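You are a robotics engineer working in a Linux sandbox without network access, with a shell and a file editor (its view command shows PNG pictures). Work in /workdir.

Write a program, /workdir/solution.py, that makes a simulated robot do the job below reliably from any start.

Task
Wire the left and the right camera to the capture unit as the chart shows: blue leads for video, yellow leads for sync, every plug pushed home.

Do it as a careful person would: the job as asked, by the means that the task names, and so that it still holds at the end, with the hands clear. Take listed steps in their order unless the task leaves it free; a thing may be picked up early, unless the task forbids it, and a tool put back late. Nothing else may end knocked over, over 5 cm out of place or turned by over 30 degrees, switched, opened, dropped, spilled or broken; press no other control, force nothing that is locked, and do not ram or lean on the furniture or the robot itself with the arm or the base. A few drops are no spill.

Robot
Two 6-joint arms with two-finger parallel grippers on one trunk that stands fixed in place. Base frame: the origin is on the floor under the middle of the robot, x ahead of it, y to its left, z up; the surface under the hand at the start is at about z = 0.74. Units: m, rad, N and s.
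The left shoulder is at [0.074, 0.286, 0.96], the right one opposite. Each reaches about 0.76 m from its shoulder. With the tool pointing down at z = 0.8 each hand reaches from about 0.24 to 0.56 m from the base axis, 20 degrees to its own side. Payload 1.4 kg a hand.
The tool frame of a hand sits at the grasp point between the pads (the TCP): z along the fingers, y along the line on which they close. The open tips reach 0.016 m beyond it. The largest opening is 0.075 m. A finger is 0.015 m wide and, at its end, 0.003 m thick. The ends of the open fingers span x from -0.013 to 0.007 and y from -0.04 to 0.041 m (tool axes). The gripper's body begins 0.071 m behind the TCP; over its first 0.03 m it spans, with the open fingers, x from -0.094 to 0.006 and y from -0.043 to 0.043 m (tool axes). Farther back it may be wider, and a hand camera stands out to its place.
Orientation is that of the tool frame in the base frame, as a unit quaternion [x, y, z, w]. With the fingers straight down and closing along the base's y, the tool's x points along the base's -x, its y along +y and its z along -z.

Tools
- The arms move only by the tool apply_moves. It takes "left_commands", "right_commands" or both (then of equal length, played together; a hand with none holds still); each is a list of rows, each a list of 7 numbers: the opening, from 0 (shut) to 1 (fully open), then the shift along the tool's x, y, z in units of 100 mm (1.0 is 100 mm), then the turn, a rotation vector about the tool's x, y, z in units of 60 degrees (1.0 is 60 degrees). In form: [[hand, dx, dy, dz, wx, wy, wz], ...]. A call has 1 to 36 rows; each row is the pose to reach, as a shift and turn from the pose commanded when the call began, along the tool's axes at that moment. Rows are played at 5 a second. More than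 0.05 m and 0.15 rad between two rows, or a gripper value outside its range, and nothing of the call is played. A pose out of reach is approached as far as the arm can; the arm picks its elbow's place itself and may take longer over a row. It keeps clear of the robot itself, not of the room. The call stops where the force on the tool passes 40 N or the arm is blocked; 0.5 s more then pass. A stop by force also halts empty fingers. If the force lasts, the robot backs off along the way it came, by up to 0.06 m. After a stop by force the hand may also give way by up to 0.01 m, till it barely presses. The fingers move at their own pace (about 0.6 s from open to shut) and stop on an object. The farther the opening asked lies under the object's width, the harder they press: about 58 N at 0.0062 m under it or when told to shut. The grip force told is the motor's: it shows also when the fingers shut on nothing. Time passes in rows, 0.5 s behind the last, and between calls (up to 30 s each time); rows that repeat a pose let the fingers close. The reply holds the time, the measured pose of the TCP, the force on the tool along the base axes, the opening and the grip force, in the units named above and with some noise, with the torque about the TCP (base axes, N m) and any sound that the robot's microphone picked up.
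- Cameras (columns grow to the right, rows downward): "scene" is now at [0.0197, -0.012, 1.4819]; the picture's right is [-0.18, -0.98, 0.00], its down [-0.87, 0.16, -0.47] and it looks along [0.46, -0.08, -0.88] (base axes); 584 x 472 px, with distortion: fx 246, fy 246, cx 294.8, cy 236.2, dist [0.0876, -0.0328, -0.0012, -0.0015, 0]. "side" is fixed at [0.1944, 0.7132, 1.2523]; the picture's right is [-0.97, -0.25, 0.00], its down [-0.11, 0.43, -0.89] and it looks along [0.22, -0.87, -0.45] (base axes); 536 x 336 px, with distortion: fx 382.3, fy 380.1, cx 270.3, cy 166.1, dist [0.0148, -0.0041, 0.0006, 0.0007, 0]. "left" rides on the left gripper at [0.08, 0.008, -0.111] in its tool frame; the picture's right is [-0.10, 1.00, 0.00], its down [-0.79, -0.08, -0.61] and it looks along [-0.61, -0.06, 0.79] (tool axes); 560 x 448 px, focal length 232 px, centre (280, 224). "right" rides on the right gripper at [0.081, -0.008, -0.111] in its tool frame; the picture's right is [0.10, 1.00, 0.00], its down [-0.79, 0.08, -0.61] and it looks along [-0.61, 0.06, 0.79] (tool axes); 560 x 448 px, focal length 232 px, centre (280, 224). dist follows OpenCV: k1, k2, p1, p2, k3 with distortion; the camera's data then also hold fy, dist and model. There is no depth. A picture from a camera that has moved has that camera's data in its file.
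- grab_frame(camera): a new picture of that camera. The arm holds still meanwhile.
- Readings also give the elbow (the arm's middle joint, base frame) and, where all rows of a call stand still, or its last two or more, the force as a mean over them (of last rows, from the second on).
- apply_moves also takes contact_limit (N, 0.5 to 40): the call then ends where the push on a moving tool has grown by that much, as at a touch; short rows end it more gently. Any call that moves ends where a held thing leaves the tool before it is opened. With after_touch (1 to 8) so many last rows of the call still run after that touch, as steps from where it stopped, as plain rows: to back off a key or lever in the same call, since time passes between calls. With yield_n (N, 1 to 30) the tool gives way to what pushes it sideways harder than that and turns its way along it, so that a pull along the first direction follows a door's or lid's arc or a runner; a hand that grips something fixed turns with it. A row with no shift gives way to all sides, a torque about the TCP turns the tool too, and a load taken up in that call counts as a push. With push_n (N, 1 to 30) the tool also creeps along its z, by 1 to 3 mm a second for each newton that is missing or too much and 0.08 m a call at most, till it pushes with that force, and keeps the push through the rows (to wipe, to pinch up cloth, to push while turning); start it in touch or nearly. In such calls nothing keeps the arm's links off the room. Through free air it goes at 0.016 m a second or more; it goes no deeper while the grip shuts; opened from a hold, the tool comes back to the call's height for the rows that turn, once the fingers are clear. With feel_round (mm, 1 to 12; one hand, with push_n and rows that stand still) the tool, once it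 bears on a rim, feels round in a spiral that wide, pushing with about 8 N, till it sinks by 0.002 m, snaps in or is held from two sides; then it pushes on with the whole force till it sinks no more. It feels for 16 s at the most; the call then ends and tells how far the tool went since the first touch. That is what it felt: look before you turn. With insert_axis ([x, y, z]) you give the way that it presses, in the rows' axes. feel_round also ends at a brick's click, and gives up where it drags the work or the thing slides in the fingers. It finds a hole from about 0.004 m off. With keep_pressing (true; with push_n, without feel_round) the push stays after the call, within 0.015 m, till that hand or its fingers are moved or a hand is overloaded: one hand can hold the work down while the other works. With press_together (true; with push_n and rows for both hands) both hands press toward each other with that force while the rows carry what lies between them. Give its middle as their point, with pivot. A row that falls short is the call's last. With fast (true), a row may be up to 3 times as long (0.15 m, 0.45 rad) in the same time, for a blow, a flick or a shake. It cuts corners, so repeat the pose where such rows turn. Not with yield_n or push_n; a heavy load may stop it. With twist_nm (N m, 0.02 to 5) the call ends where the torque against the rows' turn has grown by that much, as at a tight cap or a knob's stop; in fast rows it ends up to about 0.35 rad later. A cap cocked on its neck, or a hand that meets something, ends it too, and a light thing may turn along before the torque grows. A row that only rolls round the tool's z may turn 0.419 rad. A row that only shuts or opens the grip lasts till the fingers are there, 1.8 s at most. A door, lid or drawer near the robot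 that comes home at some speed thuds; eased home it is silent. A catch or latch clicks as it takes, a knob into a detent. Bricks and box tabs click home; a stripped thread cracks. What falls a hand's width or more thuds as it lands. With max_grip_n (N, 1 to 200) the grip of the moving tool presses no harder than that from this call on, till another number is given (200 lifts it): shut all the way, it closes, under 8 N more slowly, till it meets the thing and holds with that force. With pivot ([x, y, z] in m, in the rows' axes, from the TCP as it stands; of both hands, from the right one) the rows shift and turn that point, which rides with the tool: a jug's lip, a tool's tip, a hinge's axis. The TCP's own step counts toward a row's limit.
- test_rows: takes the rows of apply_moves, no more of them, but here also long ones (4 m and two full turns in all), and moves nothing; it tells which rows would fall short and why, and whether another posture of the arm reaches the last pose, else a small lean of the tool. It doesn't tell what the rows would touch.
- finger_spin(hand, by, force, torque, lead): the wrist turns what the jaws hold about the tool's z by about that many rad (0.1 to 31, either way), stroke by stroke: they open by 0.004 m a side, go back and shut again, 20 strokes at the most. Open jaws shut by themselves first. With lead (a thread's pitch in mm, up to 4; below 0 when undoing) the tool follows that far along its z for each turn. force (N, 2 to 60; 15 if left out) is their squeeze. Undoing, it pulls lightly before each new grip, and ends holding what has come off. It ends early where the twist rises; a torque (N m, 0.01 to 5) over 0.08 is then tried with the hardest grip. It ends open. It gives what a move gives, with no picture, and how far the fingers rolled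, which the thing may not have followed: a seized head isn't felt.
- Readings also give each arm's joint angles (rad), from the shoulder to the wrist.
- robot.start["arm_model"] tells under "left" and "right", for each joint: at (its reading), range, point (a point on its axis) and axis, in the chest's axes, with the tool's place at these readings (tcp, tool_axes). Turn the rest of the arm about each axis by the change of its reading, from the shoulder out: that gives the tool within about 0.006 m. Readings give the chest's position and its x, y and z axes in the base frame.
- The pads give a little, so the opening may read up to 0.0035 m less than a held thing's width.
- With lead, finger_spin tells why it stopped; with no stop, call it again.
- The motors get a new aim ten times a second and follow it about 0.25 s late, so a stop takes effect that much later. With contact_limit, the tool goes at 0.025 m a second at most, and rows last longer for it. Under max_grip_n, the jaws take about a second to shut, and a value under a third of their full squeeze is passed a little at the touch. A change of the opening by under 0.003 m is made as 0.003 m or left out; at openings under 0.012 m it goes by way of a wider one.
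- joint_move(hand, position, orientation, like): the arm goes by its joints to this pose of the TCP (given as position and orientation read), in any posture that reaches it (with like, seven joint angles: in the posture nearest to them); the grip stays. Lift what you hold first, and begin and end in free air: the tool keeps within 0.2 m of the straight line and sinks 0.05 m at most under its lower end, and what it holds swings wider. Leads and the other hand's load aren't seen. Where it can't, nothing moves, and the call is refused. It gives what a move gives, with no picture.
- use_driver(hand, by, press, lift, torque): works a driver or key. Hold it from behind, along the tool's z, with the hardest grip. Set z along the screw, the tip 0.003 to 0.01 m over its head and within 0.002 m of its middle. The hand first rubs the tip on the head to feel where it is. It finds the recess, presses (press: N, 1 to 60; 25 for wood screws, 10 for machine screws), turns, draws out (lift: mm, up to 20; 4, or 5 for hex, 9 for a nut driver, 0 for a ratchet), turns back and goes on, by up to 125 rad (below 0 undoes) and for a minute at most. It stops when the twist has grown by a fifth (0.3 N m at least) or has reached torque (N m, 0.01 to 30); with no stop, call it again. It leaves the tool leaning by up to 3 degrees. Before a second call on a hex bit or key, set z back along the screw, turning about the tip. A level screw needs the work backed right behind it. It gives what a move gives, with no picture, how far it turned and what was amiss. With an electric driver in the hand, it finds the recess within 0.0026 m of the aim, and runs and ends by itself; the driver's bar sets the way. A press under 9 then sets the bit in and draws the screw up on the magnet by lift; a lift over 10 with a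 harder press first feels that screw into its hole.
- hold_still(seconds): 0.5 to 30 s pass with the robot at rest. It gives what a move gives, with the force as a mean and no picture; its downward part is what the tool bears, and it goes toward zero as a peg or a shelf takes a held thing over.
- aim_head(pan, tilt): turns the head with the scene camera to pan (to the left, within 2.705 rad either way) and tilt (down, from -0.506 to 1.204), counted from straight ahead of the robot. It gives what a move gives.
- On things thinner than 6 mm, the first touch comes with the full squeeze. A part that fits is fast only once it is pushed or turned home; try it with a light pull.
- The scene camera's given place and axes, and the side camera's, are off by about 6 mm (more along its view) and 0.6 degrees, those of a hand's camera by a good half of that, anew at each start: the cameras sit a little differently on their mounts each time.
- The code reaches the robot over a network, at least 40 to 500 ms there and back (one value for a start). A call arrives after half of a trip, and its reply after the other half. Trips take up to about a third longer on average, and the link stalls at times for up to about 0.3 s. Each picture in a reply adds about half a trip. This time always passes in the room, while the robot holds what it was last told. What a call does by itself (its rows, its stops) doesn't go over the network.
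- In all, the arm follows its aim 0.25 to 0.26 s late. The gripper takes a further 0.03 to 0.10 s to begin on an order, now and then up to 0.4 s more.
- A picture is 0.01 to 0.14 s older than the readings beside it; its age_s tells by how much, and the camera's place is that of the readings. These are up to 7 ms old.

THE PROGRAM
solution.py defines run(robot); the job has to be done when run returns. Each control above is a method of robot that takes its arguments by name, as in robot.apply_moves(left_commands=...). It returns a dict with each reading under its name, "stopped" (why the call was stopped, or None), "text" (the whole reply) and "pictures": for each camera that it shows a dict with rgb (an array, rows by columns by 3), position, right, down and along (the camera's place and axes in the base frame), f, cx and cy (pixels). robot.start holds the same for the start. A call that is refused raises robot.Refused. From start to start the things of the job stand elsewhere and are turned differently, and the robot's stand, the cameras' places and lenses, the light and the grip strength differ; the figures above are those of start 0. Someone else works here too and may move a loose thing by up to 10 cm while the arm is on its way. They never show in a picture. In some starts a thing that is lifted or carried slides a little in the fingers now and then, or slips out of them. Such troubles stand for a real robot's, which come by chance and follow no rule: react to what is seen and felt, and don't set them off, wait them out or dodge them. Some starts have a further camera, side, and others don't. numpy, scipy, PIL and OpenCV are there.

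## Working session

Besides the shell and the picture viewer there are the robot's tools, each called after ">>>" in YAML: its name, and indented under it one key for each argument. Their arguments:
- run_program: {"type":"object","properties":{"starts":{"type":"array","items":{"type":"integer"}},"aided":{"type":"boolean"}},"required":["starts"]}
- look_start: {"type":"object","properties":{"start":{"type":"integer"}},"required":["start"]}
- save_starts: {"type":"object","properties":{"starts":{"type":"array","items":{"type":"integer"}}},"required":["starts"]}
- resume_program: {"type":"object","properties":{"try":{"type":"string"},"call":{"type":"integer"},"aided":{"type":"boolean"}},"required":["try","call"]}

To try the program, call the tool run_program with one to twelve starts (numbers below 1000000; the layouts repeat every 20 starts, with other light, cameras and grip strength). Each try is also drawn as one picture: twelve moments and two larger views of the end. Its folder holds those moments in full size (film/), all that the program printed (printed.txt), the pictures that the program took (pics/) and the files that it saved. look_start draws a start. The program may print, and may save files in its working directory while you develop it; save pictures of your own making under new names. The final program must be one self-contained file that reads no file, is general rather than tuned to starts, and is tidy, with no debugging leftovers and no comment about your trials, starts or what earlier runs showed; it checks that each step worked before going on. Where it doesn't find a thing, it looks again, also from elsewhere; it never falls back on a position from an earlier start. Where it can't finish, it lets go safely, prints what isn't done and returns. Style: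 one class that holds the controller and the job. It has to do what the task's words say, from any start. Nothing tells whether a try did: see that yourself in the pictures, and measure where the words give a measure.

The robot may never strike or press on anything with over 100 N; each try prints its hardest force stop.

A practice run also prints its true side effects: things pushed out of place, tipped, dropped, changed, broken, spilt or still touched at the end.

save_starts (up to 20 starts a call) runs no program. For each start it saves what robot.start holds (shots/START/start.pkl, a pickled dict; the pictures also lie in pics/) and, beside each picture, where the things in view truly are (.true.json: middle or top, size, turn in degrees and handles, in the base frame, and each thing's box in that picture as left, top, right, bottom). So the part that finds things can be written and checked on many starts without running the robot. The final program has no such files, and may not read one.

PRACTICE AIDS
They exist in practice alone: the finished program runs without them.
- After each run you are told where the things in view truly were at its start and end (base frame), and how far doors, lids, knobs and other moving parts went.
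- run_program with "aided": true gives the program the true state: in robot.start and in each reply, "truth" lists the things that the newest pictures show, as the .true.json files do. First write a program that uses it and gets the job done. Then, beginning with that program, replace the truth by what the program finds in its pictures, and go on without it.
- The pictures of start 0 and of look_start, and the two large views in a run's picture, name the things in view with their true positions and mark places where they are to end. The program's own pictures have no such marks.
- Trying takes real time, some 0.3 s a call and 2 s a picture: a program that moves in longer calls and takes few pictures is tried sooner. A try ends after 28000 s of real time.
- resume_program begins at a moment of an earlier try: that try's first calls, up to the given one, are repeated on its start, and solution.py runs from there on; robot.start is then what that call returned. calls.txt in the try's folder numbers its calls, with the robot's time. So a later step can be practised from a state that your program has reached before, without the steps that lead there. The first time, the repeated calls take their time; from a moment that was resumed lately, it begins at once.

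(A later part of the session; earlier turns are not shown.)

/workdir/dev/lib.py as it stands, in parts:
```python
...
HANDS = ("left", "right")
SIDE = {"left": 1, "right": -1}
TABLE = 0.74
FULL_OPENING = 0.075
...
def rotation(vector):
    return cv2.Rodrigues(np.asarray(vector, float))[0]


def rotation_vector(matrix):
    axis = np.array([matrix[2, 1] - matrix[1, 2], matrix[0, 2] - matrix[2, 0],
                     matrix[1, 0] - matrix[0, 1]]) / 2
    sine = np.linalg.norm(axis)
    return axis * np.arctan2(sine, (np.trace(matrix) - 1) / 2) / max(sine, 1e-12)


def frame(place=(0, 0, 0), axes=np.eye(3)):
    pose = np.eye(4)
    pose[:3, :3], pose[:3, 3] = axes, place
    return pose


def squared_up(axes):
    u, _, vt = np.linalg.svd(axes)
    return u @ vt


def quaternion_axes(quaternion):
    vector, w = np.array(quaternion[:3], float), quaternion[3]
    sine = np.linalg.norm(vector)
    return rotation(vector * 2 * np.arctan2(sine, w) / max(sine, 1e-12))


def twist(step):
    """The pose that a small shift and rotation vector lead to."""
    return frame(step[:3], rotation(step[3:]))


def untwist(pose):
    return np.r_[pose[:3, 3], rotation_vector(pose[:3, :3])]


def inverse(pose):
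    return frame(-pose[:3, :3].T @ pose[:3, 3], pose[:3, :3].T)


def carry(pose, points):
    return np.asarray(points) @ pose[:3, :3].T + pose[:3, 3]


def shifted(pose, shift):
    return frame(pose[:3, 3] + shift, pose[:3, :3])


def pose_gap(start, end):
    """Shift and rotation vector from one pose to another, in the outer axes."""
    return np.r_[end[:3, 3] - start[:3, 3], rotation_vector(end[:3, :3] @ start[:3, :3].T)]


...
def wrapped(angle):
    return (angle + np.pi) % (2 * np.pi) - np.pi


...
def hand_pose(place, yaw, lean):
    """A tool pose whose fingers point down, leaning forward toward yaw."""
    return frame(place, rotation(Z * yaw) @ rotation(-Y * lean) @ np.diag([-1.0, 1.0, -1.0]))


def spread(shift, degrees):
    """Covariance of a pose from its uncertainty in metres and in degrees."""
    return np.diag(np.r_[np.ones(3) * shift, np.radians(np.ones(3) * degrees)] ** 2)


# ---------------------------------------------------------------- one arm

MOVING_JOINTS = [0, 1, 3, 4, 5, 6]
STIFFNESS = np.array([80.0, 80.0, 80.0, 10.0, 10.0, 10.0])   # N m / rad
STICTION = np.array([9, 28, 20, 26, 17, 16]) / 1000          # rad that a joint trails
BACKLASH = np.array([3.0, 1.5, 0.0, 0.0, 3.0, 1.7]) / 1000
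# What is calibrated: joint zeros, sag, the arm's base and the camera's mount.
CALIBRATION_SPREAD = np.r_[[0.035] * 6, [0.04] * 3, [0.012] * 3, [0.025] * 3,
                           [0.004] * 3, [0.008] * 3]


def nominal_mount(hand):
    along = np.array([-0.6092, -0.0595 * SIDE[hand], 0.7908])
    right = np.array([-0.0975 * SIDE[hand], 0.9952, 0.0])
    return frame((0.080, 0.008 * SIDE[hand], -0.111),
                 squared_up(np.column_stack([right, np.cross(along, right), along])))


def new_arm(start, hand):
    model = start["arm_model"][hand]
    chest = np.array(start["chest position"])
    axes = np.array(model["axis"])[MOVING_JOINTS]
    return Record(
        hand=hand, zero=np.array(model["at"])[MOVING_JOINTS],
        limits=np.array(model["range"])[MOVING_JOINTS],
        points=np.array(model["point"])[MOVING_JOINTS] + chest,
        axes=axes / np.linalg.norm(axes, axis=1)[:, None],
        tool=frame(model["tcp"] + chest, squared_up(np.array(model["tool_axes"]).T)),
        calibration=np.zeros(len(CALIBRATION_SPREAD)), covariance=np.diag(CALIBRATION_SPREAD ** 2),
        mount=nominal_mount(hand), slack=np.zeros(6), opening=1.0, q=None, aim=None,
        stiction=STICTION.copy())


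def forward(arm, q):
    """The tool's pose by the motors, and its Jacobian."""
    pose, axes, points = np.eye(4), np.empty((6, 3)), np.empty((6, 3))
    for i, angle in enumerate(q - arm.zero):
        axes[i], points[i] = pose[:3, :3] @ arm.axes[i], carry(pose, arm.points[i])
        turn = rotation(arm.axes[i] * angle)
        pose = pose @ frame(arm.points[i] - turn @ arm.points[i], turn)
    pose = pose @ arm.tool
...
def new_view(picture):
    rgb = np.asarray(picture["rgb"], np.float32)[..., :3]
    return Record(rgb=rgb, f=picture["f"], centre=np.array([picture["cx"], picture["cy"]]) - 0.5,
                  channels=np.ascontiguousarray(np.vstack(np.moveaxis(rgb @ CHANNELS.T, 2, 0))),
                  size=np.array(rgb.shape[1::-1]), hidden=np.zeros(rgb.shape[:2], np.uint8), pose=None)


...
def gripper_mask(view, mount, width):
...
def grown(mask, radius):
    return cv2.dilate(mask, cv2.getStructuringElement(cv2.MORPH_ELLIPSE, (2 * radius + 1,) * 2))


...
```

```bash
cd /workdir; python - <<'E'
s=open('src/p1_geometry.py').read()
i=s.index('# ---------------------------------------------------------------- one arm')
s=s[:i]+'''# ---------------------------------------------------------------- one arm

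MOVING_JOINTS = [0, 1, 3, 4, 5, 6]
STIFFNESS = np.array([80.0, 80.0, 80.0, 10.0, 10.0, 10.0])   # N m / rad
STICTION = np.array([9, 28, 20, 26, 17, 16]) / 1000          # rad that a joint trails its aim
BACKLASH = np.array([3.0, 1.5, 0.0, 0.0, 3.0, 1.7]) / 1000
# What is calibrated: joint zeros, sag, the arm's base and the camera's mount.
CALIBRATION_SPREAD = np.r_[[0.035] * 6, [0.04] * 3, 0.02, 0.02, 0.008, 0.02, 0.02, 0.05,
                           [0.004] * 3, [0.008] * 3]
MODEL_NOISE = spread(0.0004, 0.12)


def nominal_mount(hand):
    along = np.array([-0.6092, -0.0595 * SIDE[hand], 0.7908])
    right = np.array([-0.0975 * SIDE[hand], 0.9952, 0.0])
    return frame((0.080, 0.008 * SIDE[hand], -0.111),
                 squared_up(np.column_stack([right, np.cross(along, right), along])))


def told_camera(picture):
    return frame(picture["position"], squared_up(np.column_stack([picture[k] for k in ("right", "down", "along")])))


def new_arm(start, hand):
    model = start["arm_model"][hand]
    chest = np.array(start["chest position"])
    axes = np.array(model["axis"])[MOVING_JOINTS]
    zero = np.array(model["at"])[MOVING_JOINTS]
    tool = frame(model["tcp"] + chest, squared_up(np.array(model["tool_axes"]).T))
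    return Record(
        hand=hand, zero=zero, tool=tool, limits=np.array(model["range"])[MOVING_JOINTS],
        points=np.array(model["point"])[MOVING_JOINTS] + chest, axes=axes / np.linalg.norm(axes, axis=1)[:, None],
        nominal_mount=nominal_mount(hand), mount=nominal_mount(hand),
        told_mount=inverse(tool) @ told_camera(start["pictures"][hand]),
        calibration=np.zeros(len(CALIBRATION_SPREAD)), covariance=np.diag(CALIBRATION_SPREAD ** 2),
        sightings=[], trim=np.eye(4), q=zero.copy(), aim=zero.copy(), slack=np.zeros(6),
        trail=np.array([-STICTION, STICTION]), opening=1.0, width=FULL_OPENING, force=np.zeros(3))


def forward(arm, q):
    """The tool's pose by the motors, and its Jacobian."""
    pose, axes, points = np.eye(4), np.empty((6, 3)), np.empty((6, 3))
    for i, angle in enumerate(q - arm.zero):
        axes[i], points[i] = pose[:3, :3] @ arm.axes[i], carry(pose, arm.points[i])
        turn = rotation(arm.axes[i] * angle)
        pose = pose @ frame(arm.points[i] - turn @ arm.points[i], turn)
    pose = pose @ arm.tool
    return pose, np.vstack([np.cross(axes, pose[:3, 3] - points).T, axes.T])


def modelled_camera(arm, q, calibration):
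    """Where the hand's camera is at these angles of the links."""
    q = q + calibration[:6]
    q[1:4] += calibration[6:9] * forward(arm, q)[1][2, 1:4]
    base = frame(arm.points[0]) @ twist(calibration[9:15]) @ frame(-arm.points[0])
    return base @ forward(arm, q)[0] @ arm.nominal_mount @ twist(calibration[15:])


def true_camera(arm, q=None):
    """The model's camera, trimmed by the newest picture. The links lag the motors by the gears' slack."""
    return modelled_camera(arm, arm.q - arm.slack if q is None else q, arm.calibration) @ arm.trim


def true_tool(arm, q=None):
    return true_camera(arm, q) @ inverse(arm.mount)


def solve_joints(arm, pose, q=None):
    """Joint angles, near q if given, that truly give this tool pose, or None."""
    if q is None:
        toward, sense = pose[:3, 3] - arm.points[0], arm.axes[0, 2]
        bearing = np.arctan2(toward[1], toward[0])
        q = [sense * bearing, 0.6, 1.6, 0.6, np.pi / 2, sense * wrapped(bearing - hand_yaw(pose))]
    q = np.array(q)
    for _ in range(25):
        error = pose_gap(true_tool(arm, q), pose)
        if np.abs(error).max() < 3e-5:
            return q
        jacobian = forward(arm, q)[1]
        step = np.linalg.solve(jacobian.T @ jacobian + 1e-5 * np.eye(6), jacobian.T @ error)
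        q += step / max(1.0, np.abs(step).max() / 0.4)
    return None


def joint_margin(arm, q):
    """How far the nearest joint is from its limit, or the elbow from being straight."""
    if q is None:
        return -1.0
    return min((q - arm.limits[:, 0]).min(), (arm.limits[:, 1] - q).min(), q[2] - 0.45)


def note_joints(arm, q, q_noise, pose, turn_noise):
    """Take up a reading of the motors, refined with the more finely read pose of the tool."""
    reckoned, jacobian = forward(arm, q)
    weighted = jacobian.T / np.r_[[0.00012] * 3, [turn_noise] * 3] ** 2
    q = q + np.linalg.solve(weighted @ jacobian + np.eye(6) / q_noise ** 2, weighted @ pose_gap(reckoned, pose))
    arm.slack, arm.q = np.clip(arm.slack + q - arm.q, -BACKLASH, BACKLASH), q


def calibration_jacobian(arm, q):
    back = inverse(modelled_camera(arm, q, arm.calibration))
    return np.array([untwist(back @ modelled_camera(arm, q, arm.calibration + 1e-5 * unit)) / 1e-5
                     for unit in np.eye(len(arm.calibration))]).T


def camera_covariance(arm):
    jacobian = calibration_jacobian(arm, arm.q - arm.slack)
    return jacobian @ arm.covariance @ jacobian.T + MODEL_NOISE


def calibrate(arm, camera, information):
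    """Fit the arm's model to all places at which its camera was seen to be, this one included."""
    q = arm.q - arm.slack
    weight = information - information @ np.linalg.solve(np.linalg.inv(MODEL_NOISE) + information, information)
    arm.sightings.append(Record(q=q, camera=camera, weight=weight, jacobian=calibration_jacobian(arm, q)))
    for tolerance in (1e9, 60.0, 20.0, 20.0):
        normal = np.diag(CALIBRATION_SPREAD ** -2)
        pull = -normal @ arm.calibration
        for seen in arm.sightings:
            error = untwist(inverse(modelled_camera(arm, seen.q, arm.calibration)) @ seen.camera)
            weighted = seen.jacobian.T @ seen.weight / (1 + error @ seen.weight @ error / tolerance)
            normal, pull = normal + weighted @ seen.jacobian, pull + weighted @ error
        arm.covariance = np.linalg.inv(normal)
        arm.calibration = arm.calibration + arm.covariance @ pull
    arm.trim = inverse(modelled_camera(arm, q, arm.calibration)) @ camera
'''
s=s.replace('''def spread(shift''','''def hand_yaw(pose):
    return np.arctan2(-pose[0, 1], pose[1, 1])


def spread(shift''')
open('src/p1_geometry.py','w').write(s)
E
cat > src/p5_motion.py <<'E'


# ---------------------------------------------------------------- the job

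LEAN = np.radians(35)     # at this lean the fingers' front edge stands upright
TRAVEL_HEIGHT = TABLE + 0.135
ROW_UNITS = np.r_[[0.1] * 3, [np.pi / 3] * 3]


class Setback(Exception):
    """A step did not work; the job goes on from a fresh look."""


class Wiring:
    """The controller of both arms and the job that they do."""

    def __init__(self, robot):
        self.robot = robot
        self.arms = {hand: new_arm(robot.start, hand) for hand in HANDS}
        self.rig = None
        self.leads = []

    # ------------------------------------------------------------ moving

    def note(self, reply):
        for hand, arm in self.arms.items():
            read = frame(reply[hand + "_position"], quaternion_axes(reply[hand + "_orientation"]))
            note_joints(arm, np.array(reply[hand + "_joint angles"])[MOVING_JOINTS], 0.0008, read, 0.001)
            arm.width, arm.force = reply[hand + "_grip_width"], np.array(reply[hand + "_contact_force"])
        return reply

    def anchor(self, arm):
        """Make the commanded pose known: it becomes the pose that the motors have."""
        aim = np.clip(arm.q, arm.limits[:, 0] + 0.01, arm.limits[:, 1] - 0.01)
        pose = forward(arm, aim)[0]
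        turn = rotation_vector(pose[:3, :3] @ rotation(Y * np.pi))
        angle = np.linalg.norm(turn)
        (x, y, z), w = turn * np.sinc(angle / 2 / np.pi) / 2, np.cos(angle / 2)
        self.note(self.robot.joint_move(hand=arm.hand, position=pose[:3, 3].tolist(), orientation=[-z, w, x, -y],
                                        like=np.insert(aim, 2, 0.0).tolist()))
        arm.aim = aim

    def play(self, arm, aims, pace=0.04, **options):
        """Send the motors' aim through these joint angles; tells whether it got to the end."""
        path = [arm.aim]
        for aim in aims:
            aim = np.clip(aim, arm.limits[:, 0] + 0.002, arm.limits[:, 1] - 0.002)
            speeds = np.array([forward(arm, q)[1] @ (aim - path[-1]) for q in np.linspace(path[-1], aim, 5)])
            rows = max(np.linalg.norm(speeds[:, :3], axis=1).max() / pace,
                       np.linalg.norm(speeds[:, 3:], axis=1).max() / 0.135)
            path += list(np.linspace(path[-1], aim, int(rows) + 2)[1:])
        path = path[1:]
        while path:
            back = inverse(forward(arm, arm.aim)[0])
            steps = [untwist(back @ forward(arm, q)[0]) for q in path[:36]]
            count = next((i for i, step in enumerate(steps) if np.linalg.norm(step[3:]) > 1.6), len(steps))
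            rows = [[arm.opening, *(step / ROW_UNITS).tolist()] for step in steps[:count]]
            reply = self.note(self.robot.apply_moves(**{arm.hand + "_commands": rows}, **options))
            if reply["stopped"]:
                self.anchor(arm)
                return False
            arm.aim, path = path[count - 1], path[count:]
        return True

    def aim_for(self, arm, q, way):
        """The aim that draws the links to q when they come there this way."""
        return q + np.where(way > 0, arm.trail[1] + BACKLASH, arm.trail[0] - BACKLASH)

    def learn_trail(self, arm, way):
        """Note how far the joints that went this way through free air have stayed behind their aim."""
        for row, sign in enumerate((-1, 1)):
            trail = sign * np.clip(sign * (arm.aim - arm.q), 0.3 * STICTION, 2.0 * STICTION)
            arm.trail[row] = np.where(sign * way > 0, trail, arm.trail[row])

    def joints_for(self, arm, pose, near=None):
        q = solve_joints(arm, pose, near)
        if joint_margin(arm, q) < 0:
            raise Setback(f"a pose is out of the {arm.hand} arm's reach")
        return q

    def follow(self, arm, path, pace=0.04, rest=1):
        """Draw the links through these joint angles."""
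        aims, last, way = [arm.aim], arm.q - arm.slack, np.zeros(6)
        for q in path:
            moves = np.abs(q - last) > 0.0007
            way = np.where(moves, q - last, way)
            aims.append(np.where(moves, self.aim_for(arm, q, way), aims[-1]))
            last = np.where(moves, q, last)
        if not self.play(arm, aims[1:] + aims[-1:] * rest, pace):
            raise Setback(f"the {arm.hand} arm was stopped")
        return way

    def line(self, arm, pose, step=0.02):
        """Joint angles along the straight way from here to this pose."""
        start, path = true_tool(arm), [arm.q - arm.slack]
        gap = pose_gap(start, pose)
        for part in np.linspace(0, 1, int(np.linalg.norm(gap[:3]) / step) + 2)[1:]:
            between = frame(start[:3, 3] + part * gap[:3], rotation(part * gap[3:]) @ start[:3, :3])
            path.append(self.joints_for(arm, between, path[-1]))
        return path[1:]

    def glide(self, arm, pose, pace=0.03):
        self.learn_trail(arm, self.follow(arm, self.line(arm, pose), pace))

    def travel(self, arm, pose):
        """Go to a pose by way of a height that is clear of everything."""
        arm.trim = np.eye(4)
        here, goal = true_tool(arm), self.joints_for(arm, pose)
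        ends = [solve_joints(arm, shifted(end, Z * max(0.0, TRAVEL_HEIGHT - end[2, 3])), q)
                for end, q in ((here, arm.q), (pose, goal))]
        self.learn_trail(arm, self.follow(arm, [q for q in ends if joint_margin(arm, q) >= 0] + [goal]))

    def set_opening(self, arm, width):
        arm.opening = float(np.clip(width / FULL_OPENING, 0, 1))
        self.play(arm, [arm.aim] * 2)

    # ------------------------------------------------------------ looking

    def look(self, arm):
        picture = self.robot.grab_frame(camera=arm.hand)["pictures"][arm.hand]
        note_joints(arm, arm.q, 0.01, told_camera(picture) @ inverse(arm.told_mount), 0.0003)
        view = new_view(picture)
        view.pose, view.hidden = true_camera(arm), grown(gripper_mask(view, arm.mount, arm.width), 4)
        return view
E
cat > dev/hooks.py <<'E'


import pickle, time
np.set_printoptions(precision=4, suppress=True, linewidth=200)


class Logged:
    def __init__(s, robot):
        s.r, s.start, s.Refused, s.log = robot, robot.start, robot.Refused, []

    def __getattr__(s, name):
        def call(**kw):
            try:
                reply = getattr(s.r, name)(**kw)
            except s.r.Refused as e:
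                s.log.append((name, kw, {'refused': str(e)}))
                raise
            keep = dict(reply)
            if keep.get('pictures'):
                keep['pictures'] = {k: {**p, 'rgb': cv2.imencode('.png', np.asarray(p['rgb']))[1]} for k, p in keep['pictures'].items()}
            s.log.append((name, kw, keep))
            return reply
        return call

    def save(s):
        pickle.dump((dict(s.start), s.log), open('log.pkl', 'wb'))
E
cat > dev/x_survey.py <<'E'


def run(robot):
    robot = Logged(robot)
    try:
        w = Wiring(robot)
        for a in w.arms.values():
            w.anchor(a)
        order = sorted(HANDS, key=lambda h: SIDE[h] * w.arms[h].tool[1, 3])
        for place, yaw, lean in (((.30, .22, .99), 0, 0), ((.42, .20, .98), 0, 15), ((.43, .15, .935), 0, 35), ((.42, .2, .86), -15, 35)):
            for h in order:
                a = w.arms[h]
                P = hand_pose(np.array(place) * [1, SIDE[h], 1], np.radians(yaw) * SIDE[h], np.radians(lean))
                w.travel(a, P)
                e = pose_gap(true_tool(a), P)
                w.look(a)
                print(h, (e * 1000).round(1), (pose_gap(true_tool(a), P) * 1000).round(1))
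    finally:
        robot.save()
E
cat > build.sh <<'E'
#!/bin/bash
cd /workdir
cat src/p[1-8]_*.py > dev/lib.py
if [ -n "$1" ]; then cat dev/lib.py dev/hooks.py dev/$1.py > solution.py; else cat src/p[1-9]_*.py > solution.py; fi
python -c "import ast;ast.parse(open('solution.py').read())"
E
chmod +x build.sh; ./build.sh x_survey; python - <<'E'
import sys; sys.path.insert(0,'/workdir/dev')
from lib import *
from scipy.spatial.transform import Rotation as R
for i in range(3):
    pose=hand_pose((0,0,0),*np.random.uniform(-1.5,1.5,2))@twist(np.random.randn(6)*.1)
    turn = rotation_vector(pose[:3, :3] @ rotation(Y * np.pi)); angle=np.linalg.norm(turn)
    (x, y, z), w = turn * np.sinc(angle / 2 / np.pi) / 2, np.cos(angle / 2)
    print(np.array([-z,w,x,-y]),R.from_matrix(pose[:3,:3]).as_quat())
E
```

```text
[-0.14882129  0.95325206  0.03119578  0.2611313 ] [-0.14882129  0.95325206  0.03119578  0.2611313 ]
[ 0.44652884  0.87165403 -0.0987392   0.17630034] [ 0.44652884  0.87165403 -0.0987392   0.17630034]
[-0.27424361  0.87562759  0.15489387  0.36616205] [-0.27424361  0.87562759  0.15489387  0.36616205]
```

>>> run_program:
  starts: [0,1,2,3,4,5,6,7,8,9]
  aided: true

```text
start 0: the program ran to its end; ended at 21 s after 18 calls; force stops 0; side effects: none; picture: runs/005_start0/film.png
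truly, at the start (base frame, m): video lead middle [0.243, -0.04, 0.743]; video plug middle [0.263, 0.208, 0.747], turned -5.0 degrees; video plug middle [0.222, -0.288, 0.747], turned 175.0 degrees; sync lead middle [0.395, -0.036, 0.743]; sync plug middle [0.367, 0.223, 0.747], turned 4.0 degrees; sync plug middle [0.423, -0.295, 0.747], turned -175.0 degrees; video lead middle [0.325, -0.03, 0.743]; video plug middle [0.333, 0.219, 0.747], turned -2.0 degrees; video plug middle [0.316, -0.278, 0.747], turned 178.0 degrees; sync lead middle [0.401, -0.11, 0.746]; sync plug middle [0.411, 0.151, 0.747], turned 177.0 degrees; sync plug middle [0.401, -0.371, 0.747], turned 1.0 degrees
truly, at the end (base frame, m): video lead middle [0.243, -0.04, 0.743]; video plug middle [0.263, 0.208, 0.747], turned -5.0 degrees; video plug middle [0.222, -0.288, 0.747], turned 175.0 degrees; sync lead middle [0.395, -0.036, 0.743]; sync plug middle [0.367, 0.223, 0.747], turned 4.0 degrees; sync plug middle [0.423, -0.295, 0.747], turned -175.0 degrees; video lead middle [0.325, -0.03, 0.743]; video plug middle [0.333, 0.219, 0.747], turned -2.0 degrees; video plug middle [0.316, -0.278, 0.747], turned 178.0 degrees; sync lead middle [0.401, -0.11, 0.746]; sync plug middle [0.411, 0.151, 0.747], turned 177.0 degrees; sync plug middle [0.401, -0.371, 0.747], turned 1.0 degrees; wiring chart middle [0.742, -0.11, 0.873], turned -83.0 degrees
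left [-0.2 -2.  -1.4  4.2  7.6 -4.4] [-0.  -2.1 -1.6  4.3  7.8 -4.4]
right [1.1 0.5 0.8 0.  3.8 0.9] [ 0.9 -0.   0.9  0.2  5.5  0.8]
left [ -0.3  -1.7   3.6  -1.7 -10.6  -5.4] [ -0.4  -1.8   3.8  -2.8 -10.1  -5.3]
right [  0.3   1.    4.7   3.7 -14.5  -0.6] [  0.1   0.9   4.7   3.8 -14.6  -0.6]
left [  2.7   2.    4.1  -6.  -10.8   7.4] [ 2.2  1.9  4.1 -6.5 -8.3  6.4]
right [-0.7 -2.4  1.2  4.3 -8.8 -2.5] [-1.1 -2.8  0.6  3.5 -6.3 -0.2]
left [ 0.6  1.6  1.  -0.2 -7.4  1.9] [-0.2  1.9  0.6  0.6 -3.7  4.7]
right [  3.6   3.4   2.9   6.2 -10.4  -0.1] [ 2.6  2.8  1.9  3.4 -5.6 -2.2]

start 1: the program ran to its end; ended at 17 s after 18 calls; force stops 0; side effects: none; picture: runs/005_start1/film.png
truly, at the start (base frame, m): video lead middle [0.241, 0.099, 0.743]; video plug middle [0.233, 0.348, 0.747], turned 2.0 degrees; video plug middle [0.249, -0.149, 0.747], turned -178.0 degrees; sync lead middle [0.298, 0.073, 0.743]; sync plug middle [0.294, 0.334, 0.747], turned 1.0 degrees; sync plug middle [0.302, -0.188, 0.747], turned -179.0 degrees; video lead middle [0.444, 0.109, 0.743]; video plug middle [0.435, 0.358, 0.747], turned 3.0 degrees; video plug middle [0.45, -0.139, 0.747], turned -178.0 degrees; sync lead middle [0.392, 0.003, 0.743]; sync plug middle [0.394, 0.263, 0.747], turned 8.0 degrees; sync plug middle [0.361, -0.256, 0.747], turned 173.0 degrees
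truly, at the end (base frame, m): video lead middle [0.241, 0.099, 0.743]; video plug middle [0.233, 0.348, 0.747], turned 2.0 degrees; video plug middle [0.249, -0.149, 0.747], turned -178.0 degrees; sync lead middle [0.298, 0.073, 0.743]; sync plug middle [0.294, 0.334, 0.747], turned 1.0 degrees; sync plug middle [0.302, -0.188, 0.747], turned -179.0 degrees; video lead middle [0.444, 0.109, 0.743]; video plug middle [0.435, 0.358, 0.747], turned 3.0 degrees; video plug middle [0.45, -0.139, 0.747], turned -178.0 degrees; sync lead middle [0.392, 0.003, 0.743]; sync plug middle [0.394, 0.263, 0.747], turned 8.0 degrees; sync plug middle [0.361, -0.256, 0.747], turned 173.0 degrees; wiring chart middle [0.737, -0.054, 0.873], turned -97.0 degrees
right [ 2.3  1.6 -1.4 -3.3 10.3  7.3] [ 2.2  1.8 -1.6 -4.5 10.3  7. ]
left [-1.  -1.6 -0.8  3.3 13.6 -6.2] [-0.8 -1.7 -0.6  3.1 13.4 -5.8]
right [ 2.1  2.   3.6  5.7 -8.3 -7.6] [ 2.3  2.1  3.7  6.3 -8.7 -7.8]
left [ -0.1  -1.    3.8  -3.5 -16.7   1.9] [ -0.2  -1.    3.8  -3.9 -16.6   3.2]
right [  1.4  -1.1   3.7   7.8 -12.4  -5.2] [  1.1  -1.2   3.    7.8 -10.8  -4.6]
left [-0.4  3.   3.6 -2.2 -4.1  5.7] [-0.3  3.   3.4 -1.7 -3.3  5.7]
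right [  3.1   0.2   5.2  -0.5 -15.2   1.2] [  2.2   0.1   4.6  -1.2 -11.4  -0. ]
left [ 1.7  0.  -0.5  0.3 -7.4 -0.8] [ 1.1  0.4 -1.   1.8 -5.1  0.3]

start 2: the program ran to its end; ended at 18 s after 18 calls; force stops 0; side effects: none; picture: runs/005_start2/film.png
truly, at the start (base frame, m): video lead middle [0.232, 0.037, 0.743]; video plug middle [0.234, 0.285, 0.747], turned -1.0 degrees; video plug middle [0.229, -0.212, 0.747], turned 179.0 degrees; sync lead middle [0.427, 0.209, 0.748]; sync plug middle [0.422, 0.469, 0.747], turned 6.0 degrees; sync plug middle [0.405, -0.052, 0.747], turned 178.0 degrees; video lead middle [0.342, 0.139, 0.743]; video plug middle [0.342, 0.387, 0.747], turned -3.0 degrees; video plug middle [0.344, -0.109, 0.747], turned -180.0 degrees; sync lead middle [0.443, 0.042, 0.743]; sync plug middle [0.35, 0.281, 0.747], turned 32.0 degrees; sync plug middle [0.499, -0.21, 0.747], turned -163.0 degrees
truly, at the end (base frame, m): video lead middle [0.232, 0.037, 0.743]; video plug middle [0.234, 0.285, 0.747], turned -1.0 degrees; video plug middle [0.229, -0.212, 0.747], turned 179.0 degrees; sync lead middle [0.427, 0.209, 0.748]; sync plug middle [0.422, 0.469, 0.747], turned 6.0 degrees; sync plug middle [0.405, -0.052, 0.747], turned 178.0 degrees; video lead middle [0.342, 0.139, 0.743]; video plug middle [0.342, 0.387, 0.747], turned -3.0 degrees; video plug middle [0.344, -0.109, 0.747], turned -180.0 degrees; sync lead middle [0.443, 0.042, 0.743]; sync plug middle [0.35, 0.281, 0.747], turned 32.0 degrees; sync plug middle [0.499, -0.21, 0.747], turned -163.0 degrees; wiring chart middle [0.738, 0.063, 0.873], turned -88.0 degrees; insulating tape middle [0.795, -0.41, 0.749], turned -90.0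 degrees
right [-0.6  2.2 -1.1  2.9  3.2  4.7] [-0.9  2.2 -1.6  2.5  4.4  2.9]
left [ 1.8  1.  -2.5  3.4 10.7  2.7] [ 2.   1.3 -2.9  3.5 11.   2.5]
right [-2.9 -0.3  4.7  0.2 -7.5  2.8] [-3.3 -0.7  4.6 -0.3 -5.6  2.2]
left [  1.6   0.2   4.5  -1.4 -13.6  -0.2] [  1.7   0.2   4.3  -1.5 -14.1  -0.2]
right [ 2.7 -1.8  2.9  5.8 -5.3 -9.2] [ 2.5 -2.   2.9  5.9 -3.4 -8.6]
left [  0.5  -0.4   4.4  -5.2 -13.6  -0.4] [  0.5  -0.4   3.7  -4.9 -12.8  -1.3]
right [ 3.3 -2.6 -2.5 -0.5 -0.4 -6. ] [ 2.5 -2.6 -2.7 -1.5  3.3 -6.8]
left [  0.2  -3.8   2.7  -8.4 -10.9  -8.7] [ 0.1 -3.7  1.7 -7.6 -8.5 -8.6]

start 3: the program ran to its end; ended at 26 s after 18 calls; force stops 0; side effects: none; picture: runs/005_start3/film.png
truly, at the start (base frame, m): video lead middle [0.224, -0.095, 0.743]; video plug middle [0.229, 0.154, 0.747], turned -1.0 degrees; video plug middle [0.22, -0.343, 0.747], turned 179.0 degrees; sync lead middle [0.296, -0.171, 0.743]; sync plug middle [0.318, 0.088, 0.747], turned 6.0 degrees; sync plug middle [0.234, -0.423, 0.747], turned 165.0 degrees; video lead middle [0.388, -0.021, 0.744]; video plug middle [0.432, 0.223, 0.747], turned -5.0 degrees; video plug middle [0.33, -0.262, 0.747], turned 169.0 degrees; sync lead middle [0.4, -0.006, 0.744]; sync plug middle [0.383, 0.254, 0.747], turned -174.0 degrees; sync plug middle [0.414, -0.267, 0.747], turned 3.0 degrees
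truly, at the end (base frame, m): video lead middle [0.224, -0.095, 0.743]; video plug middle [0.229, 0.154, 0.747], turned -1.0 degrees; video plug middle [0.22, -0.343, 0.747], turned 179.0 degrees; sync lead middle [0.296, -0.171, 0.743]; sync plug middle [0.318, 0.088, 0.747], turned 6.0 degrees; sync plug middle [0.234, -0.423, 0.747], turned 165.0 degrees; video lead middle [0.388, -0.021, 0.744]; video plug middle [0.432, 0.223, 0.747], turned -5.0 degrees; video plug middle [0.33, -0.262, 0.747], turned 169.0 degrees; sync lead middle [0.4, -0.006, 0.744]; sync plug middle [0.383, 0.254, 0.747], turned -174.0 degrees; sync plug middle [0.414, -0.267, 0.747], turned 3.0 degrees; wiring chart middle [0.747, -0.043, 0.873], turned -90.0 degrees
left [ 0.6 -1.2  2.2 -1.5  5.4 -5.1] [ 0.3 -1.1  2.1  0.9  7.5 -4.4]
right [  1.1  -2.    4.    1.3 -16.8  -8.6] [  1.   -2.1   3.5   1.3 -16.2  -6.8]
left [  4.4  -1.2   5.3  -3.7 -17.1   4.4] [  4.3  -1.3   5.   -4.1 -16.6   5. ]
right [-3.2 -0.4 -3.  -2.8 15.1 -0.8] [-3.4 -0.3 -2.8 -2.1 15.9 -0.6]
left [  1.9   4.9   2.4   0.1 -12.8  10.2] [  1.9   4.9   1.8   0.4 -11.5   9.2]
right [ 0.9  0.2  2.4  0.4 -8.8  6.7] [-0.1 -0.1  1.9 -0.5 -4.4  7.4]
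left [  2.7  -1.4   4.3  -6.3 -21.1  -2. ] [  2.3  -1.1   4.   -5.7 -19.4   0.1]
right [  2.9   1.2   2.2   2.7 -13.6   5.7] [ 2.1  1.   1.9  2.4 -9.4  4.5]

start 4: the program ran to its end; ended at 22 s after 18 calls; force stops 0; side effects: none; picture: runs/005_start4/film.png
truly, at the start (base frame, m): video lead middle [0.284, -0.131, 0.744]; video plug middle [0.247, 0.112, 0.747], turned 4.0 degrees; video plug middle [0.329, -0.374, 0.747], turned -170.0 degrees; sync lead middle [0.283, -0.14, 0.743]; sync plug middle [0.308, 0.12, 0.747], turned -1.0 degrees; sync plug middle [0.252, -0.4, 0.747], turned 174.0 degrees; video lead middle [0.339, 0.116, 0.743]; video plug middle [0.331, 0.364, 0.747], turned 2.0 degrees; video plug middle [0.353, -0.133, 0.747], turned -174.0 degrees; sync lead middle [0.367, -0.002, 0.743]; sync plug middle [0.406, 0.256, 0.747], turned -9.0 degrees; sync plug middle [0.327, -0.26, 0.747], turned 171.0 degrees
truly, at the end (base frame, m): video lead middle [0.284, -0.131, 0.744]; video plug middle [0.247, 0.112, 0.747], turned 4.0 degrees; video plug middle [0.329, -0.374, 0.747], turned -170.0 degrees; sync lead middle [0.283, -0.14, 0.743]; sync plug middle [0.308, 0.12, 0.747], turned -1.0 degrees; sync plug middle [0.252, -0.4, 0.747], turned 174.0 degrees; video lead middle [0.339, 0.116, 0.743]; video plug middle [0.331, 0.364, 0.747], turned 2.0 degrees; video plug middle [0.353, -0.133, 0.747], turned -174.0 degrees; sync lead middle [0.367, -0.002, 0.743]; sync plug middle [0.406, 0.256, 0.747], turned -9.0 degrees; sync plug middle [0.327, -0.26, 0.747], turned 171.0 degrees; wiring chart middle [0.738, 0.006, 0.873], turned -91.0 degrees
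left [ 0.6 -0.5 -1.   0.8  5.8  0.6] [ 0.5 -0.5 -1.   0.8  6.1  1. ]
right [-1.2  1.6 -0.7  2.2  5.5 11.5] [-1.5  1.7 -0.7  2.   6.3 10.6]
left [ 0.  -2.6  3.9 -9.1 -4.5  5.4] [-0.2 -2.5  4.3 -9.1 -4.5  5.4]
right [ 0.8 -1.7  1.7  1.8 -9.9 -9.1] [  0.2  -1.7   1.7   1.6  -7.5 -11. ]
left [  2.9   0.9   3.9  -2.  -15.8  -0.5] [  2.5   1.    4.1  -1.  -13.9  -0.7]
right [ 1.3 -1.2  1.3  0.7 -2.4 -1.2] [ 1.2 -1.1  0.8  1.2 -0.9  1.1]
left [  0.2  -1.1   4.    1.2 -15.2 -10.2] [ -0.8  -0.6   4.2   3.1 -12.6  -8.6]
right [ 2.4 -0.4  2.3  0.2 -3.1 -4.2] [ 1.3 -0.7  1.6 -0.3  1.2 -5.2]

start 5: the program ran to its end; ended at 20 s after 18 calls; force stops 0; side effects: none; picture: runs/005_start5/film.png
truly, at the start (base frame, m): video lead middle [0.294, 0.138, 0.743]; video plug middle [0.304, 0.386, 0.747], turned -2.0 degrees; video plug middle [0.285, -0.111, 0.747], turned 178.0 degrees; sync lead middle [0.453, 0.162, 0.744]; sync plug middle [0.388, 0.414, 0.747], turned 12.0 degrees; sync plug middle [0.51, -0.092, 0.747], turned -169.0 degrees; video lead middle [0.418, 0.029, 0.744]; video plug middle [0.479, 0.266, 0.748], turned -25.0 degrees; video plug middle [0.409, -0.219, 0.747], turned -178.0 degrees; sync lead middle [0.494, 0.194, 0.743]; sync plug middle [0.511, 0.447, 0.747], turned 13.0 degrees; sync plug middle [0.44, -0.057, 0.747], turned 175.0 degrees
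truly, at the end (base frame, m): video lead middle [0.294, 0.138, 0.743]; video plug middle [0.304, 0.386, 0.747], turned -2.0 degrees; video plug middle [0.285, -0.111, 0.747], turned 178.0 degrees; sync lead middle [0.453, 0.162, 0.744]; sync plug middle [0.388, 0.414, 0.747], turned 12.0 degrees; sync plug middle [0.51, -0.092, 0.747], turned -169.0 degrees; video lead middle [0.418, 0.029, 0.744]; video plug middle [0.479, 0.266, 0.748], turned -25.0 degrees; video plug middle [0.409, -0.219, 0.747], turned -178.0 degrees; sync lead middle [0.494, 0.194, 0.743]; sync plug middle [0.511, 0.447, 0.747], turned 13.0 degrees; sync plug middle [0.44, -0.057, 0.747], turned 175.0 degrees; wiring chart middle [0.779, 0.083, 0.873], turned -89.0 degrees
left [  2.    0.1   4.4  -2.8 -22.3   6.9] [  2.    0.1   4.6  -3.8 -22.4   5.8]
right [ 1.8 -2.9 -0.5 -6.3  2.1 -2.1] [ 1.7 -3.  -0.7 -6.7  2.4 -1.8]
left [-3.1 -0.3 -4.1  5.8 17.9 -3.8] [-3.3 -0.7 -4.3  5.4 17.6 -3.8]
right [ 2.5 -0.8  2.6  2.7 -8.  -2.8] [ 2.  -0.7  2.9  3.8 -7.8 -3.9]
left [ 0.1 -0.3  0.8  1.  -0.2 -1.8] [-0.3 -0.1 -0.2  1.5  0.6 -2.9]
right [  0.9   0.6   4.1   7.9 -11.1  -1.1] [ 0.9  0.7  4.5  7.8 -9.7 -0.8]
left [  3.2  -1.    3.2  -4.3 -18.7   1.2] [  2.3  -0.7   2.4  -3.6 -16.6   2.2]
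right [  2.2   4.5   4.   14.7 -15.5   4.2] [  0.7   3.9   3.6  13.5 -11.7   1.6]

start 6: the program ran to its end; ended at 21 s after 18 calls; force stops 0; side effects: none; picture: runs/005_start6/film.png
truly, at the start (base frame, m): video lead middle [0.395, 0.055, 0.743]; video plug middle [0.343, 0.296, 0.747], turned 8.0 degrees; video plug middle [0.426, -0.187, 0.749], turned 178.0 degrees; sync lead middle [0.288, -0.043, 0.743]; sync plug middle [0.311, 0.217, 0.747], turned -5.0 degrees; sync plug middle [0.265, -0.303, 0.747], turned 175.0 degrees; video lead middle [0.404, -0.102, 0.744]; video plug middle [0.456, 0.141, 0.747], turned -12.0 degrees; video plug middle [0.354, -0.345, 0.747], turned 169.0 degrees; sync lead middle [0.436, -0.04, 0.745]; sync plug middle [0.408, 0.217, 0.747], turned 5.0 degrees; sync plug middle [0.429, -0.298, 0.747], turned 173.0 degrees
truly, at the end (base frame, m): video lead middle [0.395, 0.055, 0.743]; video plug middle [0.343, 0.296, 0.747], turned 8.0 degrees; video plug middle [0.426, -0.187, 0.749], turned 178.0 degrees; sync lead middle [0.288, -0.043, 0.743]; sync plug middle [0.311, 0.217, 0.747], turned -5.0 degrees; sync plug middle [0.265, -0.303, 0.747], turned 175.0 degrees; video lead middle [0.404, -0.102, 0.744]; video plug middle [0.456, 0.141, 0.747], turned -12.0 degrees; video plug middle [0.354, -0.345, 0.747], turned 169.0 degrees; sync lead middle [0.436, -0.04, 0.745]; sync plug middle [0.408, 0.217, 0.747], turned 5.0 degrees; sync plug middle [0.429, -0.298, 0.747], turned 173.0 degrees; wiring chart middle [0.749, -0.077, 0.873], turned -91.0 degrees
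left [-0.5 -1.8  0.9 -0.6  2.4 -6.3] [-0.9 -1.9  0.8 -0.1  4.2 -6. ]
right [-1.9  1.6 -1.4  2.4 13.7  2.2] [-2.1  1.6 -1.8  2.1 14.6  1.5]
left [  1.2   1.6   3.4  -2.8 -10.5  -0.2] [ 0.8  1.6  3.8 -3.2 -9.5  0.2]
right [  1.   -0.5   4.1  -2.9 -11.1  -3.6] [  1.   -0.4   4.2  -2.  -11.6  -3.4]
left [ 0.7  0.5 -0.5  0.  -2.1  6.1] [-0.   0.9 -0.7  1.6  1.3  6.1]
right [  2.9  -1.6   3.    2.9 -14.   -1.4] [  2.6  -1.5   2.7   2.6 -12.3   0.1]
left [ 1.5 -0.5  1.7 -5.3 -6.  -0.7] [ 1.  -0.3  2.1 -4.3 -4.7  0.9]
right [  4.3  -0.4   5.2   3.2 -11.6  -2.7] [ 3.6 -0.6  4.9  2.7 -8.5 -3. ]

start 7: the program ran to its end; ended at 18 s after 18 calls; force stops 0; side effects: none; picture: runs/005_start7/film.png
truly, at the start (base frame, m): video lead middle [0.334, -0.065, 0.744]; video plug middle [0.271, 0.173, 0.747], turned 6.0 degrees; video plug middle [0.384, -0.303, 0.747], turned -179.0 degrees; sync lead middle [0.346, -0.039, 0.743]; sync plug middle [0.349, 0.22, 0.747], turned 4.0 degrees; sync plug middle [0.315, -0.295, 0.747], turned 177.0 degrees; video lead middle [0.396, 0.031, 0.743]; video plug middle [0.392, 0.28, 0.747], turned 1.0 degrees; video plug middle [0.398, -0.217, 0.747], turned -179.0 degrees; sync lead middle [0.497, -0.059, 0.743]; sync plug middle [0.503, 0.202, 0.747], turned -1.0 degrees; sync plug middle [0.491, -0.32, 0.747], turned 179.0 degrees
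truly, at the end (base frame, m): video lead middle [0.334, -0.065, 0.744]; video plug middle [0.271, 0.173, 0.747], turned 6.0 degrees; video plug middle [0.384, -0.303, 0.747], turned -179.0 degrees; sync lead middle [0.346, -0.039, 0.743]; sync plug middle [0.349, 0.22, 0.747], turned 4.0 degrees; sync plug middle [0.315, -0.295, 0.747], turned 177.0 degrees; video lead middle [0.396, 0.031, 0.743]; video plug middle [0.392, 0.28, 0.747], turned 1.0 degrees; video plug middle [0.398, -0.217, 0.747], turned -179.0 degrees; sync lead middle [0.497, -0.059, 0.743]; sync plug middle [0.503, 0.202, 0.747], turned -1.0 degrees; sync plug middle [0.491, -0.32, 0.747], turned 179.0 degrees; wiring chart middle [0.796, 0.037, 0.873], turned -84.0 degrees
right [-0.5  0.6 -2.5 -0.5 10.  10.8] [-0.9  0.8 -2.8 -0.8 11.3  9.3]
left [ 0.7 -2.1  0.4  0.4  8.7 -9.2] [ 0.7 -2.4  0.4  0.5  9.2 -9.5]
right [-0.9 -0.   3.8  1.3 -8.4 -5.3] [-0.8  0.   3.6  1.3 -8.5 -5.1]
left [  3.9   0.5   5.9  -3.5 -22.3   8.6] [  4.    0.4   5.6  -3.8 -22.4   9.7]
right [  3.9  -2.2   4.    7.9 -12.8  -9. ] [  3.9  -2.2   3.7   7.5 -12.3  -8.4]
left [-0.9  0.8  1.4 -4.9 -5.1  3.3] [-1.2  0.9  1.2 -5.1 -3.4  2.9]
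right [ 1.6  1.7  1.   5.8 -1.2  0. ] [ 0.7  1.5  0.1  3.6  1.8 -0.3]
left [  1.2  -1.6   4.6  -4.3 -14.   -5.4] [  0.3  -1.5   4.2  -3.6 -10.9  -4.7]

start 8: the program ran to its end; ended at 20 s after 18 calls; force stops 0; side effects: none; picture: runs/005_start8/film.png
truly, at the start (base frame, m): video lead middle [0.29, 0.163, 0.743]; video plug middle [0.304, 0.411, 0.747], turned -3.0 degrees; video plug middle [0.276, -0.085, 0.747], turned 177.0 degrees; sync lead middle [0.333, 0.014, 0.743]; sync plug middle [0.351, 0.274, 0.747], turned -4.0 degrees; sync plug middle [0.313, -0.247, 0.747], turned 176.0 degrees; video lead middle [0.386, -0.068, 0.743]; video plug middle [0.376, 0.18, 0.747], turned 2.0 degrees; video plug middle [0.394, -0.317, 0.747], turned -178.0 degrees; sync lead middle [0.488, 0.053, 0.743]; sync plug middle [0.492, 0.314, 0.747], turned -1.0 degrees; sync plug middle [0.483, -0.207, 0.747], turned 179.0 degrees
truly, at the end (base frame, m): video lead middle [0.29, 0.163, 0.743]; video plug middle [0.304, 0.411, 0.747], turned -3.0 degrees; video plug middle [0.276, -0.085, 0.747], turned 177.0 degrees; sync lead middle [0.333, 0.014, 0.743]; sync plug middle [0.351, 0.274, 0.747], turned -4.0 degrees; sync plug middle [0.313, -0.247, 0.747], turned 176.0 degrees; video lead middle [0.386, -0.068, 0.743]; video plug middle [0.376, 0.18, 0.747], turned 2.0 degrees; video plug middle [0.394, -0.317, 0.747], turned -178.0 degrees; sync lead middle [0.488, 0.053, 0.743]; sync plug middle [0.492, 0.314, 0.747], turned -1.0 degrees; sync plug middle [0.483, -0.207, 0.747], turned 179.0 degrees; wiring chart middle [0.796, 0.038, 0.873], turned -89.0 degrees
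right [-0.   2.1 -0.8  6.   1.7  0. ] [ 0.3  2.2 -1.   5.3  4.4  0. ]
left [ 1.2 -3.3 -2.1  3.1 13.6 -4.3] [ 1.5 -3.5 -2.3  2.6 14.5 -4. ]
right [ 0.2 -2.3  6.9 -0.9 -4.7 -2.1] [ 0.2 -2.5  7.1 -0.8 -4.3 -3.2]
left [  0.5   1.8   5.1   1.2 -14.5   1.2] [  0.6   1.8   5.    1.  -14.7   1.1]
right [  3.9   1.1   7.    5.  -24.4  -2. ] [  3.9   1.    7.    3.9 -22.4  -1.9]
left [ -1.7  -0.8   5.5  -6.  -11.5  -7.8] [-1.5 -0.8  4.7 -6.2 -8.5 -9.1]
right [  1.3   1.    5.8   4.1 -21.1  -0.8] [  0.5   0.4   5.5   1.5 -17.   -2.7]
left [ 4.  -1.2  3.5 -2.4 -9.  -3.8] [ 3.3 -1.   2.7 -1.6 -5.5 -3.5]

start 9: the program ran to its end; ended at 18 s after 18 calls; force stops 0; side effects: none; picture: runs/005_start9/film.png
truly, at the start (base frame, m): video lead middle [0.303, 0.078, 0.746]; video plug middle [0.332, 0.323, 0.747], turned -5.0 degrees; video plug middle [0.258, -0.165, 0.747], turned 164.0 degrees; sync lead middle [0.32, -0.063, 0.744]; sync plug middle [0.288, 0.195, 0.747], turned 12.0 degrees; sync plug middle [0.345, -0.322, 0.747], turned -173.0 degrees; video lead middle [0.395, -0.147, 0.744]; video plug middle [0.327, 0.092, 0.747], turned 16.0 degrees; video plug middle [0.458, -0.387, 0.747], turned -165.0 degrees; sync lead middle [0.399, -0.046, 0.743]; sync plug middle [0.416, 0.214, 0.747], turned -4.0 degrees; sync plug middle [0.381, -0.305, 0.747], turned 180.0 degrees
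truly, at the end (base frame, m): video lead middle [0.303, 0.078, 0.746]; video plug middle [0.332, 0.323, 0.747], turned -5.0 degrees; video plug middle [0.258, -0.165, 0.747], turned 164.0 degrees; sync lead middle [0.32, -0.063, 0.744]; sync plug middle [0.288, 0.195, 0.747], turned 12.0 degrees; sync plug middle [0.345, -0.322, 0.747], turned -173.0 degrees; video lead middle [0.395, -0.147, 0.744]; video plug middle [0.327, 0.092, 0.747], turned 16.0 degrees; video plug middle [0.458, -0.387, 0.747], turned -165.0 degrees; sync lead middle [0.399, -0.046, 0.743]; sync plug middle [0.416, 0.214, 0.747], turned -4.0 degrees; sync plug middle [0.381, -0.305, 0.747], turned 180.0 degrees; wiring chart middle [0.748, -0.01, 0.873], turned -95.0 degrees
left [ 1.8 -1.   0.7 -3.3  4.2 -4.7] [ 1.7 -1.   0.6 -3.2  5.5 -4.2]
right [ -0.6   2.2   3.6   4.7 -15.8   4.3] [ -0.7   2.2   4.    4.8 -15.5   3.9]
left [ -0.3  -1.7   3.8  -1.3 -13.7   4.3] [ -0.2  -2.    4.5  -1.9 -14.3   4. ]
right [-1.9 -2.7 -2.2 -3.7  7.  -2.2] [-1.8 -2.7 -2.4 -3.5  6.7 -2.5]
left [-0.5  2.7  2.6 -2.9 -7.4  5.1] [-0.9  2.9  2.6 -1.8 -5.3  5. ]
right [ 0.1 -2.2 -1.2 -0.9  1.9  2.3] [-0.2 -2.3 -2.  -1.3  2.6  2.3]
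left [ 1.1  1.4  1.3  0.5 -1.5 -2.5] [ 0.3  1.3  0.9  1.7  1.1 -1.7]
right [ 1.5 -0.9  3.2  1.6  1.2 -1. ] [ 1.7 -0.8  3.   3.4 -0.6 -4.3]
```

```bash
cd /workdir; sed -i '/print(h/d' dev/x_survey.py; ./build.sh x_survey
```

```text
(no output)
```

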